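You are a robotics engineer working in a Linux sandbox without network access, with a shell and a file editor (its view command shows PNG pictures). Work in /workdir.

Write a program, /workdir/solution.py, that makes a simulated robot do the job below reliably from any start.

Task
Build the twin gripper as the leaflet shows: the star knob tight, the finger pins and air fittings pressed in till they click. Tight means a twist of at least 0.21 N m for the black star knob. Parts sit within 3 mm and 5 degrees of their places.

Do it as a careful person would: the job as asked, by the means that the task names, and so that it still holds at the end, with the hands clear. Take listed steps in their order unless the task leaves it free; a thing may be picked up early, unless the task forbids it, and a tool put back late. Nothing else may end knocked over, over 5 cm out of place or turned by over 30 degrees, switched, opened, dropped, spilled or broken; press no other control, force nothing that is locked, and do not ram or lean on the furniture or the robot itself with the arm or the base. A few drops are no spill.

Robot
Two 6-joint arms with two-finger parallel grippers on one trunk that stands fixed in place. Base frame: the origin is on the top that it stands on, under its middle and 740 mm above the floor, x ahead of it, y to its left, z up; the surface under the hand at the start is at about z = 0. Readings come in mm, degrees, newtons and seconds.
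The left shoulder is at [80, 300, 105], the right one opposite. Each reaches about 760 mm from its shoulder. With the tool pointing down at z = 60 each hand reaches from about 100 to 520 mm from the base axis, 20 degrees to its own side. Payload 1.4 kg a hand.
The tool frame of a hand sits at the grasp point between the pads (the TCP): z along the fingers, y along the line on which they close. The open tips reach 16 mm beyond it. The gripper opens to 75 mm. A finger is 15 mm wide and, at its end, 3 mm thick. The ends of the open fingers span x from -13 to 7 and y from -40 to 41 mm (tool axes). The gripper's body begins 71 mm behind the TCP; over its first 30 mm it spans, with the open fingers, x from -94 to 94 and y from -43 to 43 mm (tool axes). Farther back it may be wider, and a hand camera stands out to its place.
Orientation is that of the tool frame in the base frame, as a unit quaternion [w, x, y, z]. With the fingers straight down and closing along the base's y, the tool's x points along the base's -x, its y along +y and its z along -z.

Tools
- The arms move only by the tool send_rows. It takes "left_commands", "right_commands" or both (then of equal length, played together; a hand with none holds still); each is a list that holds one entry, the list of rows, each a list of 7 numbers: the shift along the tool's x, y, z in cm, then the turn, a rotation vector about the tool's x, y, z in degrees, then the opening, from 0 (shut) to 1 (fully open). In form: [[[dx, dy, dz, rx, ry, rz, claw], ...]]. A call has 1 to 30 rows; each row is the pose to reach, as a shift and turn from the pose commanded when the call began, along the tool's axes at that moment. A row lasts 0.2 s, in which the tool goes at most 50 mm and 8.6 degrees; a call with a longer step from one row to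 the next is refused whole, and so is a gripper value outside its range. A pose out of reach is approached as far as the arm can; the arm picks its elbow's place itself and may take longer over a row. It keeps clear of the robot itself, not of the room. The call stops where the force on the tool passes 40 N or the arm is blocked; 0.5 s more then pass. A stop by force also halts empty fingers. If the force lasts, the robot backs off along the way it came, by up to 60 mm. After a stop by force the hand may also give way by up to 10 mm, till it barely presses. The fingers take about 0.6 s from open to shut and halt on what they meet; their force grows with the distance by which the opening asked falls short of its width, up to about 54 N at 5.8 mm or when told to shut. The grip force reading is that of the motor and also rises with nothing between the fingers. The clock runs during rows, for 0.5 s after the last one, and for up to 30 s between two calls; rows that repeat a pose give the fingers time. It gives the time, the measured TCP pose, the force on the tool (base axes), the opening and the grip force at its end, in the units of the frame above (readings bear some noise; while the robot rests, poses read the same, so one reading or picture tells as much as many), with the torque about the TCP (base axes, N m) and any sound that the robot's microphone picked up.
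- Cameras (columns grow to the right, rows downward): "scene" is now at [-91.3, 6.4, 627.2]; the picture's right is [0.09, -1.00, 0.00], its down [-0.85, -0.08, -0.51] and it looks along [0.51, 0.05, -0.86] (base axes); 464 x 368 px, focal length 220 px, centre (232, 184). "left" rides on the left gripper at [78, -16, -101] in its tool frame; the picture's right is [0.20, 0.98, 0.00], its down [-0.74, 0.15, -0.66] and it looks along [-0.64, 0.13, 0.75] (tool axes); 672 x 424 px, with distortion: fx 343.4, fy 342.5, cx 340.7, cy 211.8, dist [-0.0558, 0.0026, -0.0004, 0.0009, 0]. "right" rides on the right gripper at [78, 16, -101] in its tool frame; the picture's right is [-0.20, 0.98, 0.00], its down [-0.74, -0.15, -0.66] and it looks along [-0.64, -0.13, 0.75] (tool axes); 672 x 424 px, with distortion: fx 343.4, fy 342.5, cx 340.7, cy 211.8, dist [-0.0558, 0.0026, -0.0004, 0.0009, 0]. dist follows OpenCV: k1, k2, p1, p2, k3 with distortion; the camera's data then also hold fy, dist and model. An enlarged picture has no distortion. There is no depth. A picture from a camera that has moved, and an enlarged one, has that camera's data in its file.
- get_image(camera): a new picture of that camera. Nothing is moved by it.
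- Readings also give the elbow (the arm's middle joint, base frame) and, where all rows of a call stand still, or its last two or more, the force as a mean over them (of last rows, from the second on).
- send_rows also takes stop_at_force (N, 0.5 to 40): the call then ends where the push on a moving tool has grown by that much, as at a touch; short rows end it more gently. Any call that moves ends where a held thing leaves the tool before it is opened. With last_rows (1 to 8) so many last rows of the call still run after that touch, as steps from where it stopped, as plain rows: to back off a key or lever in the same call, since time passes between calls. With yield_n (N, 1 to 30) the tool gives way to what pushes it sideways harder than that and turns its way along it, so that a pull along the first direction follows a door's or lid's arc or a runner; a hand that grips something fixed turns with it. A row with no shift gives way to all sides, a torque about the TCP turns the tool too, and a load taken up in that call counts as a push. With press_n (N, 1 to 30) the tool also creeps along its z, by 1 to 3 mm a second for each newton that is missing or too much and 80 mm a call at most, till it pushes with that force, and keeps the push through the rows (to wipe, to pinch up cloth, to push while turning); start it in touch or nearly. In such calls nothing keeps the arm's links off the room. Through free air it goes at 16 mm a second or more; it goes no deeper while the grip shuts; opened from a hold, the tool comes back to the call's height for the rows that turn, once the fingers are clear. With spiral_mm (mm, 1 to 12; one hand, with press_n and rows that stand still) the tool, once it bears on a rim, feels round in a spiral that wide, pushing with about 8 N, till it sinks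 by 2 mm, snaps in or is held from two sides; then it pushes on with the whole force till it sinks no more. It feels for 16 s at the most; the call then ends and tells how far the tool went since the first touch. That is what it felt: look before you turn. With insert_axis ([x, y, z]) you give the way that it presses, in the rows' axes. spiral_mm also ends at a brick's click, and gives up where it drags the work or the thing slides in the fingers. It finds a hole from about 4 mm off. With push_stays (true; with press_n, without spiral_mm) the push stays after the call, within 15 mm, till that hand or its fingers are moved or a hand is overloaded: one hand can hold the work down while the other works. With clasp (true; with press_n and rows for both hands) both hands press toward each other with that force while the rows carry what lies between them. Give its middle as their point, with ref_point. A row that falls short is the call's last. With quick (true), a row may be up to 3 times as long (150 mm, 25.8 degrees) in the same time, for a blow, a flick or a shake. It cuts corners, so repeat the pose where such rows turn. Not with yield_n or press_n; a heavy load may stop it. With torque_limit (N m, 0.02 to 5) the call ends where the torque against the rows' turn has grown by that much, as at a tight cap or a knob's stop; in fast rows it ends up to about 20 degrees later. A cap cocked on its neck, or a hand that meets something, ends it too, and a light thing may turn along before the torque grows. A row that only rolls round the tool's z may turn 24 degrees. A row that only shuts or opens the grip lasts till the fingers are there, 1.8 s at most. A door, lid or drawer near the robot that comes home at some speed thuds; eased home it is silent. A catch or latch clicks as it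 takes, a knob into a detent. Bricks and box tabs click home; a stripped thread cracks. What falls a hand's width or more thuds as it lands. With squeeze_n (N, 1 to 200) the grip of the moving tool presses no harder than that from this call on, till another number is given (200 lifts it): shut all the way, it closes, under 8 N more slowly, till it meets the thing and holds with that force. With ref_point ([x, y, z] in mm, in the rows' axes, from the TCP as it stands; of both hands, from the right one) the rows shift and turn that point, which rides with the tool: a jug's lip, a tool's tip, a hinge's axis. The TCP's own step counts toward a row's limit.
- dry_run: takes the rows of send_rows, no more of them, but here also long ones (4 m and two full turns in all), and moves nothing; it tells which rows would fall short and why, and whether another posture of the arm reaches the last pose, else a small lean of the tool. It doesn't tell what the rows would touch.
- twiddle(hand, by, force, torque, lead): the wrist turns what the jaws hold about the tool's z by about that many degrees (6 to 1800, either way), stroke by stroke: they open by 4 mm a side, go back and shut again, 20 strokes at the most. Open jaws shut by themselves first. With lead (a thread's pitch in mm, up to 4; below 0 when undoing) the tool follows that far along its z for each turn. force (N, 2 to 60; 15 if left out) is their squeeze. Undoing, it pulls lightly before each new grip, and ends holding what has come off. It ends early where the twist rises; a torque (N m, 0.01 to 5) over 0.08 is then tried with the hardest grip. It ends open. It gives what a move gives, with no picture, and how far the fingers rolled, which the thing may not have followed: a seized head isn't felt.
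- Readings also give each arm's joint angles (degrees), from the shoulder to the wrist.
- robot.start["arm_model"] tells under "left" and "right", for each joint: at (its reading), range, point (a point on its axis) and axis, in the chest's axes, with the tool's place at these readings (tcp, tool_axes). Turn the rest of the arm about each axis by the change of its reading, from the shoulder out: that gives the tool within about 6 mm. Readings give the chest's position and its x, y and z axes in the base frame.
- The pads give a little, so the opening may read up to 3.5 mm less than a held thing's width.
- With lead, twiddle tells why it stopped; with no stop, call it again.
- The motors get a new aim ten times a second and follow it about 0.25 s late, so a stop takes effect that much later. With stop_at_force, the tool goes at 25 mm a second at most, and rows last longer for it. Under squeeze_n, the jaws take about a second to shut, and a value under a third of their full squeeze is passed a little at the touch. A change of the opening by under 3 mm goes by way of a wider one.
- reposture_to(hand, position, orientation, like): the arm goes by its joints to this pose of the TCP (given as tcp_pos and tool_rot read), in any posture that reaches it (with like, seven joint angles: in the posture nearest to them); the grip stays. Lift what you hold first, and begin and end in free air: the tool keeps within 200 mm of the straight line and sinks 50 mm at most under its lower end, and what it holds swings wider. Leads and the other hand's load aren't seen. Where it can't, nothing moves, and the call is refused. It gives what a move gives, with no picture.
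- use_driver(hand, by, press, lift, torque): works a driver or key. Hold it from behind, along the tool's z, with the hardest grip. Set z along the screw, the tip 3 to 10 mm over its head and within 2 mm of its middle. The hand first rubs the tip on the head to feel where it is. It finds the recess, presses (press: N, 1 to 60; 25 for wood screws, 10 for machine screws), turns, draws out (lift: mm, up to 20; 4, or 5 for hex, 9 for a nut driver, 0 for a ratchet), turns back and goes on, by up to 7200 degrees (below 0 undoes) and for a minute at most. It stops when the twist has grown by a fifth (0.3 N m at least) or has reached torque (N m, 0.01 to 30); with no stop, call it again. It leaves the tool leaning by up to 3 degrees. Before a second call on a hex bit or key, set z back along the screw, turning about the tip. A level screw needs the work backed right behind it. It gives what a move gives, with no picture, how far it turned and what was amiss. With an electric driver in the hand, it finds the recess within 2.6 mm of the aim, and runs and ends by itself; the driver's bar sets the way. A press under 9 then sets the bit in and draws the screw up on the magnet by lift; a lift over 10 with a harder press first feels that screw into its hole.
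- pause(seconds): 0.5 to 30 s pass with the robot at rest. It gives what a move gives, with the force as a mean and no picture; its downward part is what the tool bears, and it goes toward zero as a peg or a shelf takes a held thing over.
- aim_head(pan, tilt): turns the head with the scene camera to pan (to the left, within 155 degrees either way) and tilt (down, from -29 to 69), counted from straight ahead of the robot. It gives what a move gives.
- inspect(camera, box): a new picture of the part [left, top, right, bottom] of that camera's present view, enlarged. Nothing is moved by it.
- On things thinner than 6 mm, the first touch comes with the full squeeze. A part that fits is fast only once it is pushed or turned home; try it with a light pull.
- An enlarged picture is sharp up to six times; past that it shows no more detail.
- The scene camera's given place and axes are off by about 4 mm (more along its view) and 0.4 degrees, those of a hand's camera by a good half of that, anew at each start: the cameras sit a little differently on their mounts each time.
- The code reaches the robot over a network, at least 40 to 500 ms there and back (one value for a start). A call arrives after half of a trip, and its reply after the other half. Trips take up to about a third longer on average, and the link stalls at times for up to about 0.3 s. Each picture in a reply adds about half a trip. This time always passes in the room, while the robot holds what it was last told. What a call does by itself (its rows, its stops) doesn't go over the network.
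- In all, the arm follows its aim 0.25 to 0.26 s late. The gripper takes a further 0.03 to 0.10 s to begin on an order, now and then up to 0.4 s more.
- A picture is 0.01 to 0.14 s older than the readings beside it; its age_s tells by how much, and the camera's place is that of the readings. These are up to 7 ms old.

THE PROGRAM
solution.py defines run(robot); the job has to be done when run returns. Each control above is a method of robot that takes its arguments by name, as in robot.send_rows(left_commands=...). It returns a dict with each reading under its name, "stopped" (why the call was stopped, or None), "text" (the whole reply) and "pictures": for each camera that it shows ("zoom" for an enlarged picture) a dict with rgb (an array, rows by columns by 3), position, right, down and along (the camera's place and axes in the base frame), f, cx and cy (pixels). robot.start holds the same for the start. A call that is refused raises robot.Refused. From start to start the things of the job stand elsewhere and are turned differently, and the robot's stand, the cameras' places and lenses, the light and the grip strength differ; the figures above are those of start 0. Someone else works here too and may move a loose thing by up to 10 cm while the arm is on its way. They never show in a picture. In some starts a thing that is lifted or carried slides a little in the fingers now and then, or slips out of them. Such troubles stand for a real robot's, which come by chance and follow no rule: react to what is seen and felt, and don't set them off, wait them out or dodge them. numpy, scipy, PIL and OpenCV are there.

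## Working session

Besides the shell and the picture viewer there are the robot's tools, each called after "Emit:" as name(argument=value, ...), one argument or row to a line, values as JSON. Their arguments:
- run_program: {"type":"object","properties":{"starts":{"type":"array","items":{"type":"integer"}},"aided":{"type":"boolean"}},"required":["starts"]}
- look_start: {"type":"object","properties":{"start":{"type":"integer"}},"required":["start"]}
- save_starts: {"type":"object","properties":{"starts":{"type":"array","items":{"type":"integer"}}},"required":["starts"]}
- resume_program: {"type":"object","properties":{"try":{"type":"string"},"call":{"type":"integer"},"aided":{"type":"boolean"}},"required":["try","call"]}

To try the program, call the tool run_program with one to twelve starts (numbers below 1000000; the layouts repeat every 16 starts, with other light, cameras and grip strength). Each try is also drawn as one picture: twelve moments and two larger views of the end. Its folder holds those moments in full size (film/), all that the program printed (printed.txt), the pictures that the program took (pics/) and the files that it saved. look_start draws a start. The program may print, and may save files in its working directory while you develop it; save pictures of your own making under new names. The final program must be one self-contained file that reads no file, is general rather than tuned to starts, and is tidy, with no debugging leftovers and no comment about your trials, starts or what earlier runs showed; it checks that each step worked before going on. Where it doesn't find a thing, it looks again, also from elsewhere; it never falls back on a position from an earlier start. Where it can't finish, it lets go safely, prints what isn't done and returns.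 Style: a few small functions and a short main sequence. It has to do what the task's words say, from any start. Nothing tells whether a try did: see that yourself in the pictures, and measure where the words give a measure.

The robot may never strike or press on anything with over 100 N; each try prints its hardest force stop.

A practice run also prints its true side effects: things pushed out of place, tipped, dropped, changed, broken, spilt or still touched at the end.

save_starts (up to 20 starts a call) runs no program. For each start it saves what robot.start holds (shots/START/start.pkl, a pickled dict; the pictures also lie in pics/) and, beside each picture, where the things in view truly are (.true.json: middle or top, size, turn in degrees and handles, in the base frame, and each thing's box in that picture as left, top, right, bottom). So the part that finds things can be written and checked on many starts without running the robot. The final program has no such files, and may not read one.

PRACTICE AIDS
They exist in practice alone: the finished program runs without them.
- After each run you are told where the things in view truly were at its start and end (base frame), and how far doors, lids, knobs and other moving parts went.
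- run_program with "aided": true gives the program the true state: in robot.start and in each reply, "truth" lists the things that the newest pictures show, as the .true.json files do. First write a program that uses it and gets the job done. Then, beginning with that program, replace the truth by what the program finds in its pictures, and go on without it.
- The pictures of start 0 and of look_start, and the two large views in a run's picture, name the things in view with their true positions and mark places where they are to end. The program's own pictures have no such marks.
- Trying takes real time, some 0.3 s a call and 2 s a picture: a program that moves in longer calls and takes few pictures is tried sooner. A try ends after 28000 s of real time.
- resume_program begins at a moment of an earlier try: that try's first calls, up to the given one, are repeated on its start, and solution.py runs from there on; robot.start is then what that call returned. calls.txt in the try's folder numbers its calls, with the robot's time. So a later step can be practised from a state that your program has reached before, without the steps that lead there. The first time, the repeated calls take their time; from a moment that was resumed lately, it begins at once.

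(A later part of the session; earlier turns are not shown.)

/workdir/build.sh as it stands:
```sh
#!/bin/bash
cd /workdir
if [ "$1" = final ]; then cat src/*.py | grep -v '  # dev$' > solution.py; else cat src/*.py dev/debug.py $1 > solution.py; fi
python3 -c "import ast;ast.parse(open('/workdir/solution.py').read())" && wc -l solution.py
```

```bash
cd /workdir; cat src/e_job.py src/f_build.py; cat dev/debug.py
```

```text
# ---------------------------------------------------------------- looking round

def scene_view(bench, place=None, detail=1.0):
    """A scene picture: all of it, or round a place with so many mm to a pixel."""
    picture = bench.robot.get_image(camera='scene')['pictures']['scene'] if place is None else None
    if place is None:
        bench.overview = View(picture, bench.scene_error @ camera_pose(picture))
        return bench.overview
    view = bench.overview
    half = view.size / 2 * detail * view.f / ((place - view.eye) @ view.camera[:3, 2])
    middle = np.clip(view.pixel(np.array(place)), half, view.size - half)
    picture = enlarge(bench.robot, 'scene', [*middle - half, *middle + half])
    return View(picture, bench.scene_error @ camera_pose(picture), bench.fixed())


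def guesses_in(view, xs, ys, angles):
    places = np.array([(x, y, 0) for x in xs for y in ys], float)
    return [shift(*p) @ turn(z=a) for p in places[view.sees(places)] for a in angles]


def find_fixed(views, shape, name):
    """The pose of a thing that is fixed to the table, from the picture that shows it best."""
    grid = range(120, 450, 80), range(-420, 420, 80), range(-18, 19, 6)
    score, T = max((scan(view, shape, guesses_in(view, *grid), 60) for view in views), key=lambda r: r[0])
    note('fixed', name, score, T[:3, 3])  # dev
    if score < 0.15:
        raise Trouble(f'the {name} was not found')
    return T


def find_leaflets(bench):
    found = []
    for pan in (40, -40, 0):
        bench.robot.aim_head(pan=pan, tilt=60 if pan == 0 else 48)
        view = scene_view(bench)
        for y in np.sign(pan) * np.array([350, 650]) if pan else [0]:
            guesses = guesses_in(view, range(250, 560, 50), y + np.arange(-250, 251, 50), (-6, 0, 6))
            found.append(scan(view, LEAFLET, guesses, 12))
    note('leaflets', [(round(s, 2), T[:3, 3].round()) for s, T in found])  # dev
    poses = []
    for score, T in sorted(found, key=lambda r: -r[0]):
        if score > 0.24 and all(norm(T[:3, 3] - U[:3, 3]) > 380 for U in poses):
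            poses.append(T)
    return poses


def tiles(bench):
    """Close scene pictures of the whole bench, each time with the head turned another way."""
    bench.robot.aim_head(pan=next(bench.pans), tilt=60)
    scene_view(bench)
    return [scene_view(bench, (x, y, 15)) for x in (130, 370) for y in (-290, 60, 410)]


def stand_aside(bench):
    for arm in bench.arms:
        arm.follow(arm.reach([arm.stance(outward, 250, 200, 20) for outward in (10, 105)] + [arm.stance(105, 470, 200, 30)]))


def come_back(bench):
    for arm in bench.arms:
        arm.follow(arm.reach([arm.stance(105, 250, 200, 20), arm.stance(*REST)]))


def survey(bench):
    """Finds the fixture, the furniture and the loose parts with the arms out of the scene camera's way."""
    stand_aside(bench)
    leaflets = find_leaflets(bench)
    views = tiles(bench)
    come_back(bench)
    rough = find_fixed(views, FIXTURE, 'fixture')
    holders = [find_fixed(views, shape, 'holder') for shape in HOLDERS]
    T, _ = track([scene_view(bench, rough[:3, 3] + (0, 0, 30), 0.6)], FIXTURE, rough, (0.5, 0.5, 3, 8, 8, 8), 5)
    bench.scene_error = shift(z=-T[2, 3])
    bench.fixture = shift(*T[:2, 3]) @ turn(z=rotvec(T)[2])
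    bench.furniture += [(shape, shift(*U[:2, 3]) @ turn(z=rotvec(U)[2]))
                        for shape, U in [*zip(HOLDERS, holders), *((LEAFLET, U) for U in leaflets)]]
    for view in views:
        view.eye[2] -= T[2, 3]
        view.blockers = bench.fixed()
    bench.update(views)


def glance(arm, bench, near=None):
    """Brings the loose parts up to date with a picture from the hand camera."""
    view = arm.look(None, bench.fixed())
    view.blockers.append((arm.hand()[0][0], view.tool))
    bench.update([view], near)
    shot('glance', view, [(p.kind.shape, p.pose) for p in bench.loose])  # dev


def search(bench):
    """Looks for parts that are missing: with the scene camera, then with the hand cameras from several places."""
    if any(map(bench.missing, KINDS)):
        stand_aside(bench)
        bench.update(tiles(bench))
        come_back(bench)
    for arm in bench.arms:
        for outward, aside in LOOKOUTS:
            if any(map(bench.missing, KINDS)):
                travel(arm, bench, arm.stance(outward, 260, 170, 10) @ turn(z=-arm.sign * aside))
                glance(arm, bench)
        rest(arm, bench)


LOOKOUTS = (25, 0), (-10, 90), (-25, 0), (-65, 0), (-20, -90)


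def viewpoints(arm, bench, count):
    """Tool poses from which the camera looks at the fixture and that tell most about the joints' errors."""
    target = bench.fixture[:3, 3] + (0, 0, 35)
    heading = np.degrees(np.arctan2(*(target - arm.base)[1::-1]))
    turns = [turn(z=heading + a) @ turn(x=side) @ turn(y=180 - lean)
             for a in range(-75, 76, 25) for side in (-15, 0, 15) for lean in (-15, 0, 15)]
    tools = np.array([shift(*target) @ R @ shift(*-move(arm.mount, np.array([0, -0.12 * far, far]))) for R in turns
                      for far in (220, 260, 300)])
    q, margin = arm.inverse(tools)
    gap, low = gaps(bench.room(), hand_shape(OPEN).skin[::3], tools, 40)
    able = np.flatnonzero((margin > 8) & (gap >= 40) & (low > 85) & (np.degrees(q[:, 2]) < 125))
    J = np.concatenate([arm.chain(q[able])[1] * (2, 2, 2, 1, 1, 1) / 30, np.tile(np.eye(6)[3:] * 8, (len(able), 1, 1))], 1)
    known, chosen = np.eye(9), []
    for _ in range(min(count, len(able))):
        best = np.linalg.slogdet(known + J @ J.transpose(0, 2, 1))[1].argmax()
        known, chosen = known + J[best] @ J[best].T, chosen + [able[best]]
    return tools[sorted(chosen, key=lambda i: q[i, 5])]


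def calibrate(bench, arm):
    """Finds how the camera sits, from the fingers, and the joints' errors, from views of the fixture."""
    target, lenses, sights = bench.fixture @ shift(z=35), [], []

    def misses(x):
        stand = shift(*arm.base) @ pose(x[6:9], x[9:]) @ shift(*-arm.base)
        tools = [stand @ arm.chain(q + np.radians(x[:6]))[0] @ inv(arm.chain(q)[0]) for q, _, _ in sights]
        seen = [tool @ camera @ arm.lens @ fixture for tool, (_, camera, fixture) in zip(tools, sights)]
        miss = twist(inv(target) @ np.array(seen) @ shift(z=35)) * (4, 4, 4, 2, 2, 2)
        return np.r_[miss.ravel(), x / (3, 3, 3, 3, 3, 3, 0.3, 0.3, 0.3, 10, 10, 4)], stand

    for tool in viewpoints(arm, bench, 5):
        travel(arm, bench, tool)
        view, q = arm.look(), arm.joints()
        T, share = track([view], OPEN_FINGERS, view.tool, (0.17, 0.17, 0.17, 3, 3, 3), 8, view.tool)
        if share > 0.3:
            lenses.append(twist(inv(arm.mount) @ inv(T) @ view.camera))
        camera = inv(arm.correction(q)) @ view.camera @ inv(arm.lens)
        arm.lens = pose(*np.split(np.median(lenses, 0), 2)) if lenses else arm.lens
        view.blockers = [(hand_shape(OPEN), T), *[(p.kind.shape, p.pose) for p in bench.loose]]
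        T = bench.fixture
        for reach, angles in ((45, (-6, -3, 0, 3, 6)), (8, (-1.5, 0, 1.5))):
            T, found = track([view], FIXTURE, T, (5, 5, 5, 25, 25, 25), reach, None, [(0, 0, a) for a in angles], rough=4)
        note('sight', arm.side, share, found, twist(inv(bench.fixture) @ T), twist(arm.lens))  # dev
        shot('cal', view, [(FIXTURE, T)])  # dev
        if found > 0.55:
            sights.append((q - arm.offsets, camera, inv(view.camera) @ T))
            x = least_squares(lambda x: misses(x)[0], np.zeros(12), loss='soft_l1').x
            arm.offsets, arm.stand = np.radians(x[:6]), misses(x)[1]
            note('errors', x, misses(x)[0][:-12].std())  # dev
    if len(sights) < 2 or not lenses:
        raise Trouble(f'the {arm.side} camera did not find the fixture')
    rest(arm, bench)


# ---------------------------------------------------------------- handling

def lift(arm, least=38):
    """Goes straight up by at least so much, and till the hand and its load are above all loose things."""
    T = arm.pose()
    low = min(lowest(shape.corners, T @ U) for shape, U in arm.hand())
    arm.nudge(shift(z=max(least, 60 - low)) @ T, 12)


def sight(arm, bench, part, doubt, reach, turns=((0, 0, 0),)):
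    """Measures a part's pose in a close picture; tells whether it is there."""
    shape = part.kind.shape
    view = arm.look(move(part.pose, shape.corners), bench.things(but=part))
    view.blockers.append((arm.hand()[0][0], view.tool))
    T, found = track([view], shape, part.pose, doubt, reach, None, turns)
    score = likeness(view, shape, T, 1)[0]
    note('sight', part.kind.name, found, score, twist(inv(part.pose) @ T))  # dev
    shot('sight', view, [(shape, T)])  # dev
    if found > 0.45 and score > 0.12:
        part.put(T)
    return found > 0.45 and score > 0.12


def sight_load(arm, bench, view):
    """Measures how the part sits in the fingers."""
    kind, blockers = arm.load.kind, [(arm.hand()[0][0], view.tool), *bench.assembly()]
    frame, arm.load.pose = view.tool @ shift(z=8), view.tool @ arm.grip
    for spread in (24, 60):
        turns = [(0, a, 0) for a in range(-spread, spread + 1, 6)] + [(0, 0, a) for a in (-16, -8, 8, 16) if kind is KNOBS]
        doubt = 1, spread / 3, 8 if kind is KNOBS else 1.5, spread / 6, 1, spread / 6
        T, found = track([view], kind.shape, arm.load.pose, doubt, spread / 3, frame, turns, blockers)
        note('load', found, twist(inv(frame) @ T @ inv(arm.grip) @ shift(z=8)))  # dev
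        shot('load', view, [(kind.shape, T)])  # dev
        if found > 0.45:
            arm.load.put(T)
            arm.grip = inv(view.tool) @ arm.load.pose
            return
    raise Trouble(f'the {kind.name} was not seen in the fingers')


def sight_seat(arm, bench, seat):
    """Measures the held part and where its seat is, as this hand sees it from here."""
    kind = arm.load.kind
    close = arm.look(np.vstack([move(T, kind.shape.corners) for T in (arm.pose() @ arm.grip, shift(z=kind.depth) @ seat)]))
    sight_load(arm, bench, close)
    views = [arm.look(), close]
    blockers = [(shape, close.tool @ T) for shape, T in arm.hand()] + [(p.kind.shape, p.pose) for p in bench.loose]
    T, found = track(views, join(bench.assembly()), np.eye(4), (1, 1, 1, 3, 3, 3), 6, shift(*seat[:3, 3]), blockers=blockers)
    note('seat', found, twist(inv(seat) @ T @ seat))  # dev
    shot('seat', views[0], [(join(bench.assembly()), T)], blockers)  # dev
    if found < 0.4:
        raise Trouble('the fixture was not seen')
    return T @ seat


def pick(bench, grasp):
    """Picks a part, after looking from above and from close by whether it still stands as the plan has it."""
    arm, part, planned = grasp.arm, grasp.part, grasp.goal
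    rise = max(25, 75 - planned[2, 3])
    arm.set_opening(grasp.width + 13)
    travel(arm, bench, shift(z=rise) @ planned)
    glance(arm, bench, part.middle)
    bench.tried.append(planned)
    if (part not in bench.loose or norm(rotvec(inv(planned) @ grasp.goal)) > 25
            or rate(arm, bench.room(part), grasp.goal[None], arm.opening, rise, 1) == np.inf):
        raise Trouble(f'the {part.kind.name} is not where it was')
    arm.settle(shift(z=max(25, rise - 10)) @ grasp.goal, 2.5)
    arm.nudge(shift(z=7) @ grasp.goal)
    bench.loose.remove(part)
    if not sight(arm, bench, part, (1, 1, 4, 4, 4, 3), 5):
        raise Trouble(f'the {part.kind.name} has gone')
    arm.settle(grasp.goal, 0.8, (0, 0, 11.5))
    arm.grip = inv(arm.pose()) @ part.pose
    arm.set_opening(0)
    note('gripped', arm.read('grip_width'), arm.read('finger_force'), twist(arm.grip))  # dev
    if abs(arm.read('grip_width') - grasp.width + 1.5) > 3.5:
        raise Trouble(f'the fingers did not get the {part.kind.name}')
    arm.load, arm.clicked = part, False
    lift(arm, 20)


def let_go(arm):
    arm.load = None
    arm.set_opening(arm.opening or max(arm.read('grip_width'), 12) + 9)
    lift(arm)


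def set_down(arm, bench):
    """Puts the held part on a free spot of the table."""
    def measure():
        with suppress(Trouble):
            sight_load(arm, bench, arm.look(move(arm.pose() @ arm.grip, part.kind.shape.corners)))

    part = arm.load
    measure()
    spot = free_spot(arm, bench)
    travel(arm, bench, shift(z=50) @ spot @ inv(arm.grip))
    glance(arm, bench, spot[:3, 3])
    if rate(arm, bench.room(), (spot @ inv(arm.grip))[None], arm.read('grip_width') + 8, 40, 1) == np.inf:
        raise Trouble(f'the place for the {part.kind.name} is taken')
    arm.settle(shift(z=25) @ spot @ inv(arm.grip), 3)
    measure()
    arm.approach(shift(z=7) @ spot @ inv(arm.grip), 1, arm.grip[:3, 3])
    arm.lower()
    part.pose = spot
    bench.loose.append(part)
    let_go(arm)


def roll(arm, centre, angle, step=7, **options):
    """Turns the hand clockwise round an upright axis; tells whether the arm could go the whole angle."""
    about = shift(*centre)
    angles = np.linspace(0, angle, int(abs(angle) / step) + 2)[1:]
    q, margin = arm.inverse([about @ turn(z=-a) @ inv(about) @ arm.pose() for a in angles])
    q = q[:np.argmax(np.r_[margin, 0] < 4)]
    for start in range(0, len(q), 20):
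        arm.send(arm.rows(q[start:start + 20]), **options)
        if arm.reading['stopped']:
            break
    note('roll', angle, len(q), 'Mz', arm.read('torque')[2], 'w', arm.read('grip_width'))  # dev
    return len(q) == len(angles)


def is_fast(arm):
    """Tries the held part with a light pull."""
    lag = arm.nudge(shift(z=11) @ arm.pose(), 3)[2]
    note('pull', lag, arm.read('wrist_force'))  # dev
    if lag > 8:
        arm.nudge(shift(z=-10) @ arm.pose(), 3)
    return lag > 8


def is_seated(T, seat):
    miss = twist(inv(seat) @ T)
    note('seated', miss)  # dev
    return norm(miss[:3]) < 5 and norm(miss[3:]) < 3


def take_home(arm, bench, seat, height):
    """Turns or presses on a part that has entered its seat; tells whether it will stay there."""
    kind = arm.load.kind
    if kind is KNOBS:
        roll(arm, (arm.pose() @ arm.grip)[:3, 3], 240, press_n=4, torque_limit=0.3)
        return is_fast(arm)
    if kind in (PINS, FITTINGS):
        if not arm.clicked:
            arm.push(20, arm.grip[:3, 3], height)
            note('push', arm.clicked, arm.read('wrist_force'), twist(inv(seat) @ arm.pose() @ arm.grip))  # dev
        return arm.clicked
    arm.push(6, arm.grip[:3, 3], height)
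    seen = sight_seat(arm, bench, seat)
    return is_seated(arm.pose() @ arm.grip, seen)


def bring_over(arm, bench, index):
    """Carries the held part to above its seat; gives the seat, in the look-alike turn that suits the arm."""
    kind = arm.load.kind
    seats = bench.fixture @ kind.seats[index] @ np.array(kind.turns)
    tools = seats @ inv(arm.grip)
    cost = rate(arm, bench.room(), tools, arm.read('grip_width') + 8, kind.depth + 12, 2)
    if cost.min() == np.inf:
        raise Trouble(f'the {kind.name} cannot be brought to its seat')
    best = np.argmin(cost - 3 * (kind is KNOBS) * arm.inverse(tools)[0][:, 5])
    travel(arm, bench, shift(z=kind.depth + 15) @ tools[best])
    return seats[best]


def insert(arm, bench, index):
    """Aligns the held part by eye and lowers it into its seat, trying round about if it lands on the rim."""
    part, kind = arm.load, arm.load.kind
    for count in range(12):
        if count == 0 or kind is KNOBS and arm.joints()[5] < 0:
            seat = bring_over(arm, bench, index)
            seen = sight_seat(arm, bench, seat)
        arm.settle(seen @ shift(z=kind.depth + 7) @ inv(arm.grip), 2, arm.grip[:3, 3])
        seen = sight_seat(arm, bench, seat)
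        aside = 0.7 * count ** 0.5 * np.array([np.cos(2.4 * count), np.sin(2.4 * count)])
        arm.approach(seen @ shift(*aside, kind.depth + 2.5) @ inv(arm.grip), 0.6, arm.grip[:3, 3])
        arm.lower()
        height = (inv(seen) @ arm.pose() @ arm.grip)[2, 3]
        note('TAP', kind.name, count, twist(inv(seen) @ arm.pose() @ arm.grip))  # dev
        keep(bench, seen=seen, seat=seat, side=arm.side, index=index)  # dev
        if height < kind.entered + (count > 2 and kind is KNOBS) * 3 and take_home(arm, bench, seat, height):
            break
    else:
        raise Trouble(f'the {kind.name} does not go in')
    let_go(arm)
    part.pose = seen
    if kind in (UNITS, BARS) and not (sight(arm, bench, part, (3,) * 6, 10) and is_seated(part.pose, seen)):
        bench.loose.append(part)
        raise Trouble(f'the {kind.name} did not stay in its seat')
    part.pose = seat
    bench.built[kind, index] = part


# ---------------------------------------------------------------- the job

def clear_ahead(bench):
    """Moves those parts to a free spot that the growing assembly would put out of reach."""
    for part in [p for p in bench.loose if norm(p.middle - bench.fixture[:3, 3]) < 220]:
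        grasp = not pick_options(bench.ahead(part.kind), part) and best_grasp(pick_options(bench, part))[1]
        if grasp:
            pick(bench, grasp)
            set_down(grasp.arm, bench)
            rest(grasp.arm, bench)


def install(bench, kind):
    """Fills all the seats of one kind of part."""
    for _ in range(4 + 2 * len(kind.seats)):
        if not bench.free_seats(kind):
            return
        keep(bench)  # dev
        search(bench)
        grasp, index = choose(bench, kind)
        note('PLAN', kind.name, index, grasp.arm.side, grasp.style, grasp.cost, grasp.part.middle)  # dev
        pick(bench, grasp)
        if index is None:
            set_down(grasp.arm, bench)
        else:
            insert(grasp.arm, bench, index)
        rest(grasp.arm, bench)
    raise Trouble(f'the {kind.name} does not get to its seat')


def stroke(arm, knob):
    """Turns the held knob as far as the wrist goes; tells whether it resists with twice the twist that is asked."""
    roll(arm, knob.middle, 240, torque_limit=0.25)
    snug, twists = arm.reading['stopped'], []
    while snug and roll(arm, knob.middle, 6, 2, torque_limit=1):
        twists.append(arm.read('torque')[2])
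        if len(twists) >= 3 and np.median(twists[-3:]) >= 0.42:
            return True
        snug = len(twists) < 8 or np.median(twists[-5:]) > 0.13
    return False


def tighten(bench):
    """Runs the knob down the thread stroke by stroke, till it is tight."""
    knob = bench.built[KNOBS, 0]
    arm = min(bench.arms, key=lambda arm: norm(arm.base - knob.middle))

    def over(height, heading):
        return shift(*knob.pose[:3, 3]) @ turn(z=heading) @ shift(z=height) @ turn(y=180)

    keep(bench)  # dev
    arm.set_opening(40)
    start = over(56, np.degrees(np.arctan2(*(knob.middle - arm.base)[1::-1])))
    travel(arm, bench, start)
    arm.settle(start, 3, tries=3)
    for _ in range(20):
        arm.set_opening(40)
        roll(arm, knob.middle, -240)
        if not sight(arm, bench, knob, (2, 2, 10, 3, 3, 4), 8, [(0, 0, a) for a in range(-24, 25, 8)]):
            raise Trouble('the star knob was not seen on the stud')
        arm.settle(over(21.5, rotvec(arm.pose() @ turn(y=180))[2]), 1, (0, 0, 11.5), 4)
        arm.set_opening(0)
        if stroke(arm, knob):
            bench.tight, knob.pose = True, bench.fixture @ KNOBS.seats[0]
            let_go(arm)
            return rest(arm, bench)
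    raise Trouble('the star knob does not get tight')


def clear_up(bench):
    """Puts down what the hands still hold and takes them away."""
    for arm in bench.arms:
        low = arm.pose()[2, 3] < 160
        if arm.load and arm.read('grip_width') > 8:
            lift(arm, 30 * low)
            set_down(arm, bench)
        elif arm.load or low:
            let_go(arm)
        rest(arm, bench)


def persist(step, bench, *details):
    """Runs a step; where it meets with trouble, clears up and runs it anew."""
    for count in range(12):
        try:
            if count:
                clear_up(bench)
            return step(bench, *details)
        except Trouble as trouble:
            print(f'Trouble: {trouble}.')
            note('TROUBLE', trouble)  # dev
    raise Trouble(f'{step.__name__} did not work out')


def run(robot):
    bench = Bench(robot)
    try:
        persist(survey, bench)
        for arm in bench.arms:
            persist(calibrate, bench, arm)
        persist(clear_ahead, bench)
        for kind in KINDS:
            persist(install, bench, kind)
            if kind is KNOBS:
                persist(tighten, bench)
        print('The twin gripper is built.')
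    except Trouble:
        undone = [f'{len(bench.free_seats(kind))} x {kind.name}' for kind in KINDS if bench.free_seats(kind)]
        print('Not done:', ', '.join(undone + ['tightening the star knob'] * (not bench.tight)))
        with suppress(Trouble):
            persist(clear_up, bench)


# ---- dev only
import pickle, traceback, time as _time
from PIL import Image
np.set_printoptions(linewidth=250, suppress=True, precision=2)
_LOG = open('notes.txt', 'w', buffering=1); _N = [0, 0, 0.0]
def note(*a):
    print(f'{_N[0]:4d}', *[f'{x:.2f}' if isinstance(x, (float, np.floating)) else x for x in a], file=_LOG)
def shot(tag, v, items, blockers=()):
    _N[1] += 1
    im = (255 * (v.rgb / 255) ** .75).astype(np.uint8).copy()
    for shape, T in items:
        for x, y in v.outline(shape, T, blockers, 6)[1]: cv2.circle(im, (int(x * 16), int(y * 16)), 8, (0, 255, 0), -1, cv2.LINE_AA, 4)
    Image.fromarray(im).save(f'v{_N[1]:03d}_{tag}.jpg', quality=88); note('  shot', _N[1], tag)
_STD = ('time_s', 'left_', 'right_', 'chest', 'head pan', 'left joints allow', 'right joints allow')
class _Spy:
    def __init__(s, robot): s._r = robot; s.start = robot.start; s.Refused = robot.Refused; s.tape = [('start', {}, robot.start)]
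    def __getattr__(s, name):
        def call(**kw):
            _N[0] += 1
            r = getattr(s._r, name)(**kw); s.tape.append((name, kw, r))
            if name in ('send_rows', 'twiddle', 'pause'):
                _N[2] = r['time_s']
                extra = [l for l in r['text'].split('\n') if not l.startswith(_STD)]
                opt = {k: v for k, v in kw.items() if 'commands' not in k and k != 'insert_axis'}
                if extra or opt:
                    h = kw.get('hand') or ('left' if 'left_commands' in kw else 'right')
                    note('  >', name, opt, extra, 'F', r[h + '_wrist_force'], 'w', r[h + '_grip_width'], 't', r['time_s'])
            return r
        return call
def _ids():
    d = {k: v for k, v in globals().items() if isinstance(v, (Kind, Shape))}
    d.update({f'HOLDERS{i}': h for i, h in enumerate(HOLDERS)}); d.update(Bench=Bench, Arm=Arm, Part=Part, View=View)
    return d
def keep(bench, **extra):
    names = {id(v): k for k, v in _ids().items()}
    class P(pickle.Pickler):
        def persistent_id(s, o):
            if isinstance(o, _Spy): return 'robot'
            if isinstance(o, View): return 'none'
            if isinstance(o, np.ndarray) and o.ndim == 3 and o.size > 1e5: return 'img%d,%d' % o.shape[:2]
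            return names.get(id(o))
    with open(f'state_{_N[0]:04d}.pkl', 'wb') as f: P(f).dump((bench, extra))
def restore(blob, robot):
    import io
    class U(pickle.Unpickler):
        def persistent_load(s, k):
            return robot if k == 'robot' else None if k == 'none' else np.zeros((*eval(k[3:]), 3), np.uint8) if k[:3] == 'img' else _ids()[k]
    return U(io.BytesIO(blob)).load()
_run = run
def run(robot):
    spy = _Spy(robot); t = _time.time()
    try: _run(spy)
    except Exception as e:
        note(traceback.format_exc()); print('EXC', repr(e))
    note('END', _N[2], _time.time() - t)
    pickle.dump(spy.tape, open('tape.pkl', 'wb'))
```

```bash
cd /workdir; mkdir -p bak/v5; cp src/*.py bak/v5/; ./build.sh; cat dev/n.sh dev/tr.sh
```

```text
1499 solution.py
#!/bin/bash
# n.sh RUN from to : compact notes
awk -v a=${2:-0} -v b=${3:-99999} '$1+0>=a && $1+0<=b && $1 ~ /^[0-9]+$/' /workdir/runs/$1/notes.txt | grep -v -E "${4:- shot | settle | loose | travel | dry }" | sed -e 's/; the commanded pose is now the measured one//g' -e 's/  */ /g' -e 's/since the first touch//; s/send_rows //' | cut -c1-${5:-230}
#!/bin/bash
# tr.sh RUN [n lines before] [max troubles]: context of troubles
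grep -v -E " shot | loose | dry " /workdir/runs/$1/notes.txt | grep -m ${3:-2} -B${2:-7} TROUBLE | sed -e 's/; the commanded pose is now the measured one//g' -e 's/  */ /g' -e 's/since the first touch//; s/send_rows //' | cut -c1-170
```

Emit:
run_program(
  starts=[46,47,49,51],
)

```text
start 46: the program ran to its end; ended at 1431 s after 780 calls; force stops 0; side effects: none; picture: runs/028_start46/film.png
truly, at the start (base frame, mm): blue gripper unit middle [310.0, 96.0, 25.0], turned -71.0 degrees; blue gripper unit middle [109.0, 146.0, 25.0], turned -129.0 degrees; red clamp bar middle [374.0, 191.0, 6.0], turned 116.0 degrees; orange finger pin middle [441.0, -337.0, 19.0], turned -92.0 degrees; black star knob middle [122.0, -34.0, 10.0], turned 22.0 degrees; brass air fitting middle [401.0, -254.0, 15.0], turned -156.0 degrees; scrap tray middle [235.0, 430.0, 14.0], turned -90.0 degrees; leaflet middle [588.0, -102.0, 133.0], turned -92.0 degrees; leaflet middle [449.0, 590.0, 133.0], turned -90.0 degrees; yellow lamp unit middle [235.0, -540.0, 19.0], turned -90.0 degrees; green lens middle [320.0, -625.0, 19.0], turned -90.0 degrees; white top cap middle [225.0, -625.0, 9.0], turned -90.0 degrees; red lamp unit middle [325.0, -710.0, 19.0], turned -90.0 degrees
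truly, at the end (base frame, mm): blue gripper unit middle [280.0, -81.0, 67.0], turned -90.0 degrees; blue gripper unit middle [280.0, -179.0, 67.0], turned 90.0 degrees; red clamp bar middle [281.0, -130.0, 59.0], turned 89.0 degrees; orange finger pin middle [291.0, -185.0, 102.0], turned -155.0 degrees; orange finger pin middle [269.0, -185.0, 102.0], turned 107.0 degrees; orange finger pin middle [269.0, -75.0, 102.0], turned -74.0 degrees; orange finger pin middle [291.0, -75.0, 102.0], turned -4.0 degrees; black star knob middle [280.0, -130.0, 75.0], turned 171.0 degrees; brass air fitting middle [243.0, -155.0, 37.0], turned 80.0 degrees; brass air fitting middle [243.0, -105.0, 37.0], turned 147.0 degrees; scrap tray middle [235.0, 430.0, 14.0], turned -90.0 degrees; yellow lamp unit middle [235.0, -540.0, 19.0], turned -90.0 degrees; white top cap middle [225.0, -625.0, 9.0], turned -90.0 degrees; green lens middle [320.0, -625.0, 19.0], turned -90.0 degrees; leaflet middle [449.0, 590.0, 133.0], turned -90.0 degrees; black terminal base middle [230.0, -710.0, 15.0], turned -90.0 degrees
Trouble: the finger pin is not where it was.
Trouble: the air fitting was not seen in the fingers.
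The twin gripper is built.

start 47: the program ran to its end; ended at 460 s after 288 calls; force stops 0; side effects: none; picture: runs/028_start47/film.png
truly, at the start (base frame, mm): blue gripper unit middle [262.0, 156.0, 25.0], turned -89.0 degrees; blue gripper unit middle [129.0, 51.0, 25.0], turned 115.0 degrees; red clamp bar middle [405.0, 187.0, 6.0], turned -71.0 degrees; orange finger pin middle [298.0, -290.0, 19.0], turned -60.0 degrees; orange finger pin middle [441.0, -78.0, 19.0], turned -169.0 degrees; orange finger pin middle [307.0, -346.0, 19.0], turned 37.0 degrees; orange finger pin middle [386.0, -180.0, 19.0], turned 127.0 degrees; black star knob middle [161.0, 205.0, 10.0], turned -42.0 degrees; yellow lamp unit middle [235.0, -390.0, 19.0], turned -90.0 degrees; green lens middle [320.0, -475.0, 19.0], turned -90.0 degrees; leaflet middle [566.0, -81.0, 133.0], turned -90.0 degrees; white top cap middle [225.0, -475.0, 9.0], turned -90.0 degrees; red lamp unit middle [325.0, -560.0, 19.0], turned -90.0 degrees; black terminal base middle [230.0, -560.0, 15.0], turned -90.0 degrees; scrap tray middle [235.0, 580.0, 14.0], turned -90.0 degrees; leaflet middle [549.0, -680.0, 133.0], turned -90.0 degrees
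truly, at the end (base frame, mm): blue gripper unit middle [280.0, -29.0, 67.0], turned 90.0 degrees; blue gripper unit middle [280.0, 70.0, 67.0], turned -90.0 degrees; red clamp bar middle [405.0, 187.0, 6.0], turned -71.0 degrees; orange finger pin middle [298.0, -290.0, 19.0], turned -60.0 degrees; orange finger pin middle [307.0, -346.0, 19.0], turned 37.0 degrees; orange finger pin middle [386.0, -180.0, 19.0], turned 127.0 degrees; black star knob middle [161.0, 205.0, 10.0], turned -42.0 degrees; brass air fitting middle [390.0, 4.0, 15.0], turned -16.0 degrees; brass air fitting middle [145.0, -178.0, 15.0], turned 104.0 degrees; yellow lamp unit middle [235.0, -390.0, 19.0], turned -90.0 degrees; white top cap middle [225.0, -475.0, 9.0], turned -90.0 degrees; green lens middle [320.0, -475.0, 19.0], turned -90.0 degrees; black terminal base middle [230.0, -560.0, 15.0], turned -90.0 degrees; scrap tray middle [235.0, 580.0, 14.0], turned -90.0 degrees; red lamp unit middle [325.0, -560.0, 19.0], turned -90.0 degrees; leaflet middle [449.0, 740.0, 133.0], turned -90.0 degrees
Trouble: the clamp bar cannot be reached.
Trouble: the clamp bar cannot be reached.
Trouble: the clamp bar cannot be reached.
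Trouble: the clamp bar cannot be reached.
Trouble: the clamp bar cannot be reached.
Trouble: the clamp bar cannot be reached.
Trouble: the clamp bar cannot be reached.
Trouble: the clamp bar cannot be reached.
Trouble: the clamp bar cannot be reached.
Trouble: the clamp bar cannot be reached.
Trouble: the clamp bar cannot be reached.
Trouble: the clamp bar cannot be reached.
Not done: 1 x clamp bar, 1 x star knob, 4 x finger pin, 2 x air fitting, tightening the star knob

start 49: the program ran to its end; ended at 1181 s after 614 calls; force stops 0; side effects: none; picture: runs/028_start49/film.png
truly, at the start (base frame, mm): blue gripper unit middle [262.0, 345.0, 25.0], turned 170.0 degrees; blue gripper unit middle [324.0, 212.0, 25.0], turned 152.0 degrees; red clamp bar middle [332.0, 530.0, 6.0], turned -74.0 degrees; orange finger pin middle [344.0, -24.0, 19.0], turned 128.0 degrees; orange finger pin middle [208.0, 88.0, 19.0], turned -53.0 degrees; orange finger pin middle [240.0, -47.0, 19.0], turned -144.0 degrees; black star knob middle [233.0, 288.0, 10.0], turned -167.0 degrees; brass air fitting middle [221.0, 45.0, 15.0], turned 138.0 degrees; green lens middle [270.0, -325.0, 19.0], turned -90.0 degrees; red lamp unit middle [275.0, -410.0, 19.0], turned -90.0 degrees; leaflet middle [503.0, 111.0, 133.0], turned -91.0 degrees; yellow lamp unit middle [185.0, -240.0, 19.0], turned -90.0 degrees; white top cap middle [175.0, -325.0, 9.0], turned -90.0 degrees; leaflet middle [499.0, -530.0, 133.0], turned -90.0 degrees
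truly, at the end (base frame, mm): blue gripper unit middle [230.0, 219.0, 67.0], turned -90.0 degrees; blue gripper unit middle [230.0, 121.0, 67.0], turned 90.0 degrees; red clamp bar middle [231.0, 170.0, 59.0], turned 89.0 degrees; orange finger pin middle [219.0, 225.0, 102.0], turned 48.0 degrees; orange finger pin middle [219.0, 115.0, 102.0], turned 170.0 degrees; orange finger pin middle [241.0, 115.0, 102.0], turned -96.0 degrees; orange finger pin middle [241.0, 225.0, 102.0], turned -162.0 degrees; black star knob middle [230.0, 170.0, 75.0], turned 169.0 degrees; brass air fitting middle [193.0, 195.0, 37.0], turned 113.0 degrees; brass air fitting middle [193.0, 145.0, 37.0], turned -22.0 degrees; red lamp unit middle [275.0, -410.0, 19.0], turned -90.0 degrees; black terminal base middle [180.0, -410.0, 15.0], turned -90.0 degrees; green lens middle [270.0, -325.0, 19.0], turned -90.0 degrees; white top cap middle [175.0, -325.0, 9.0], turned -90.0 degrees; yellow lamp unit middle [185.0, -240.0, 19.0], turned -90.0 degrees; leaflet middle [499.0, -530.0, 133.0], turned -90.0 degrees
Trouble: the gripper unit is not where it was.
The twin gripper is built.

start 51: the program ran to its end; ended at 1499 s after 762 calls; force stops 0; side effects: none; picture: runs/028_start51/film.png
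truly, at the start (base frame, mm): blue gripper unit middle [261.0, 222.0, 25.0], turned -159.0 degrees; blue gripper unit middle [422.0, -29.0, 25.0], turned -6.0 degrees; red clamp bar middle [404.0, 201.0, 6.0], turned -151.0 degrees; orange finger pin middle [191.0, -275.0, 19.0], turned -64.0 degrees; black star knob middle [162.0, 48.0, 10.0], turned -63.0 degrees; brass air fitting middle [147.0, 107.0, 15.0], turned -72.0 degrees; brass air fitting middle [260.0, -260.0, 15.0], turned -156.0 degrees; yellow lamp unit middle [235.0, -390.0, 19.0], turned -90.0 degrees; green lens middle [320.0, -475.0, 19.0], turned -90.0 degrees; leaflet middle [576.0, 91.0, 133.0], turned -87.0 degrees; white top cap middle [225.0, -475.0, 9.0], turned -90.0 degrees; red lamp unit middle [325.0, -560.0, 19.0], turned -90.0 degrees; black terminal base middle [230.0, -560.0, 15.0], turned -90.0 degrees; scrap tray middle [235.0, 580.0, 14.0], turned -90.0 degrees; leaflet middle [549.0, -680.0, 133.0], turned -90.0 degrees; leaflet middle [449.0, 740.0, 133.0], turned -90.0 degrees
truly, at the end (base frame, mm): blue gripper unit middle [280.0, -29.0, 67.0], turned 91.0 degrees; blue gripper unit middle [280.0, 69.0, 67.0], turned -89.0 degrees; red clamp bar middle [280.0, 20.0, 59.0], turned 88.0 degrees; orange finger pin middle [269.0, 75.0, 102.0], turned 61.0 degrees; orange finger pin middle [291.0, 75.0, 102.0], turned -125.0 degrees; orange finger pin middle [269.0, -35.0, 102.0], turned 82.0 degrees; black star knob middle [280.0, 20.0, 75.0], turned -3.0 degrees; brass air fitting middle [243.0, -5.0, 37.0], turned -159.0 degrees; brass air fitting middle [243.0, 45.0, 37.0], turned -1.0 degrees; yellow lamp unit middle [235.0, -390.0, 19.0], turned -90.0 degrees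; white top cap middle [225.0, -475.0, 9.0], turned -90.0 degrees; green lens middle [320.0, -475.0, 19.0], turned -90.0 degrees; black terminal base middle [230.0, -560.0, 15.0], turned -90.0 degrees; red lamp unit middle [325.0, -560.0, 19.0], turned -90.0 degrees; scrap tray middle [235.0, 580.0, 14.0], turned -90.0 degrees; leaflet middle [449.0, 740.0, 133.0], turned -90.0 degrees
Trouble: the right arm was stopped in row 9 (right hand): the held thing left the tool; the commanded pose is now the measured one.
The twin gripper is built.
```

```bash
cd /workdir; dev/tr.sh 028_start47 12 1; grep -m3 -A0 " dry " runs/028_start47/notes.txt | cut -c1-300; grep " loose " runs/028_start47/notes.txt | tail -2; grep -E "fixed|leaflets" runs/028_start47/notes.txt; ls runs/028_start47/state*; cat dev/st.py
```

```text
 268 approach [-0.14 0.71 -7.18] [ 0.7 0.12 -0.2 ]
 269 approach [-2.08 -0.67 0.09] [-0.66 0.1 -0.42]
 270 approach [-0.6 -0.17 1.4 ] [-0.11 -0.12 -0.04]
 271 approach [ 0.61 -0.12 -0.31] [-0.03 -0.24 0.43]
 272 approach [-0.19 0.45 0.43] [ 0.11 0.22 -0.01]
 281 TAP gripper unit 0 [ 0.46 -0.32 -0.13 0.05 0.31 0.21]
 283 load 0.57 [-0.21 0.23 0.05 0.69 -0.06 -0.7 ]
 284 seat 0.77 [-0.22 0.11 -0.02 -0.29 0.92 0.78]
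 284 seated [ 0.24 -0.3 0.04 -0.72 -0.45 0.77]
 287 sight gripper unit 0.82 0.89 [-0.16 0.09 0.08 0.05 -1.3 -0.32]
 287 seated [-0.16 0.09 0.08 0.05 -1.3 -0.32]
 287 travel left [248.4 432.02 190. ] 1 -0.41
 288 TROUBLE the clamp bar cannot be reached
  46 dry [127.96  45.34  34.01] every row is in reach
  47 dry [260.42 159.99  34.42] every row is in reach
--
  86 dry [127.96  45.34  34.01] left hand would fall short: row 2, 3, 4, 5, 6 (row 2: joint 6 at its end (1 is at the shoulder); short by 201.0 mm and 120.0 degrees; another posture of the arm reaches the last pose)
 232 loose  bar 402,186,5 s0.91 t0; knob 156,206,11 s0.77 t0;  pin 303,-349,18 s0.91 t0;  pin 437,-80,18 s0.90 t0;  pin 383,-183,18 s0.90 t0;  pin 295,-293,18 s0.87 t0; ting 387,2,15 s0.83 t0; ting 141,-180,15 s0.82 t0
 251 loose unit 167,-64,25 s0.78 t0;  bar 402,186,5 s0.91 t0; knob 156,206,11 s0.77 t0;  pin 303,-349,18 s0.91 t0;  pin 437,-80,18 s0.90 t0;  pin 383,-183,18 s0.90 t0;  pin 295,-293,18 s0.87 t0; ting 142,-184,15 s0.78 t0; ting 387,2,15 s0.83 t0
  10 leaflets [(np.float32(0.29), array([391., 328.,  16.])), (np.float32(0.32), array([353., 740.,   0.])), (np.float32(0.36), array([466., -80.,   2.])), (np.float32(0.32), array([ 447., -681.,    0.])), (np.float32(0.37), array([466., -83.,   3.]))]
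  20 fixed fixture 0.25 [276.88  18.36  -1.16]
  20 fixed holder 0.29 [ 313.89 -186.26    1.5 ]
  20 fixed holder 0.28 [ 220.24 -166.6     0.49]
runs/028_start47/state_0045.pkl
runs/028_start47/state_0077.pkl
runs/028_start47/state_0085.pkl
runs/028_start47/state_0247.pkl
runs/028_start47/state_0281.pkl
runs/028_start47/state_0288.pkl
# usage: exec; m, bench, tape = state(run, call)
import sys,glob,pickle,os
sys.path.insert(0,'/workdir/dev'); import replay
m=replay.load(); globals().update({k:v for k,v in m.__dict__.items() if not k.startswith('__')})
def state(run,call):
    fs=[f for f in sorted(glob.glob(f'/workdir/runs/{run}/state_*.pkl')) if int(f[-8:-4])<=call]
    tape=pickle.load(open(f'/workdir/runs/{run}/tape.pkl','rb'))
    class R: start=tape[0][2]
    b,extra=m.restore(open(fs[-1],'rb').read(),R)
    return b,tape
def at(b,tape,call,side):
    arm=b.arms[side=='right']; arm.reading=tape[call][2]; return arm
def closest(b,arm,T=None,but=None):
    T=arm.pose() if T is None else T
    pts=fingers(round(arm.read('grip_width'))).skin; out=[]
    for shape,U in b.things(but):
        d,i=cKDTree(move(U,shape.skin)).query(move(T,pts)); k=d.argmin()
        out.append((round(d[k],1),pts[k].round(),move(T,pts[k]).round()))
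    return sorted(out,key=lambda o:o[0])[:3]
```

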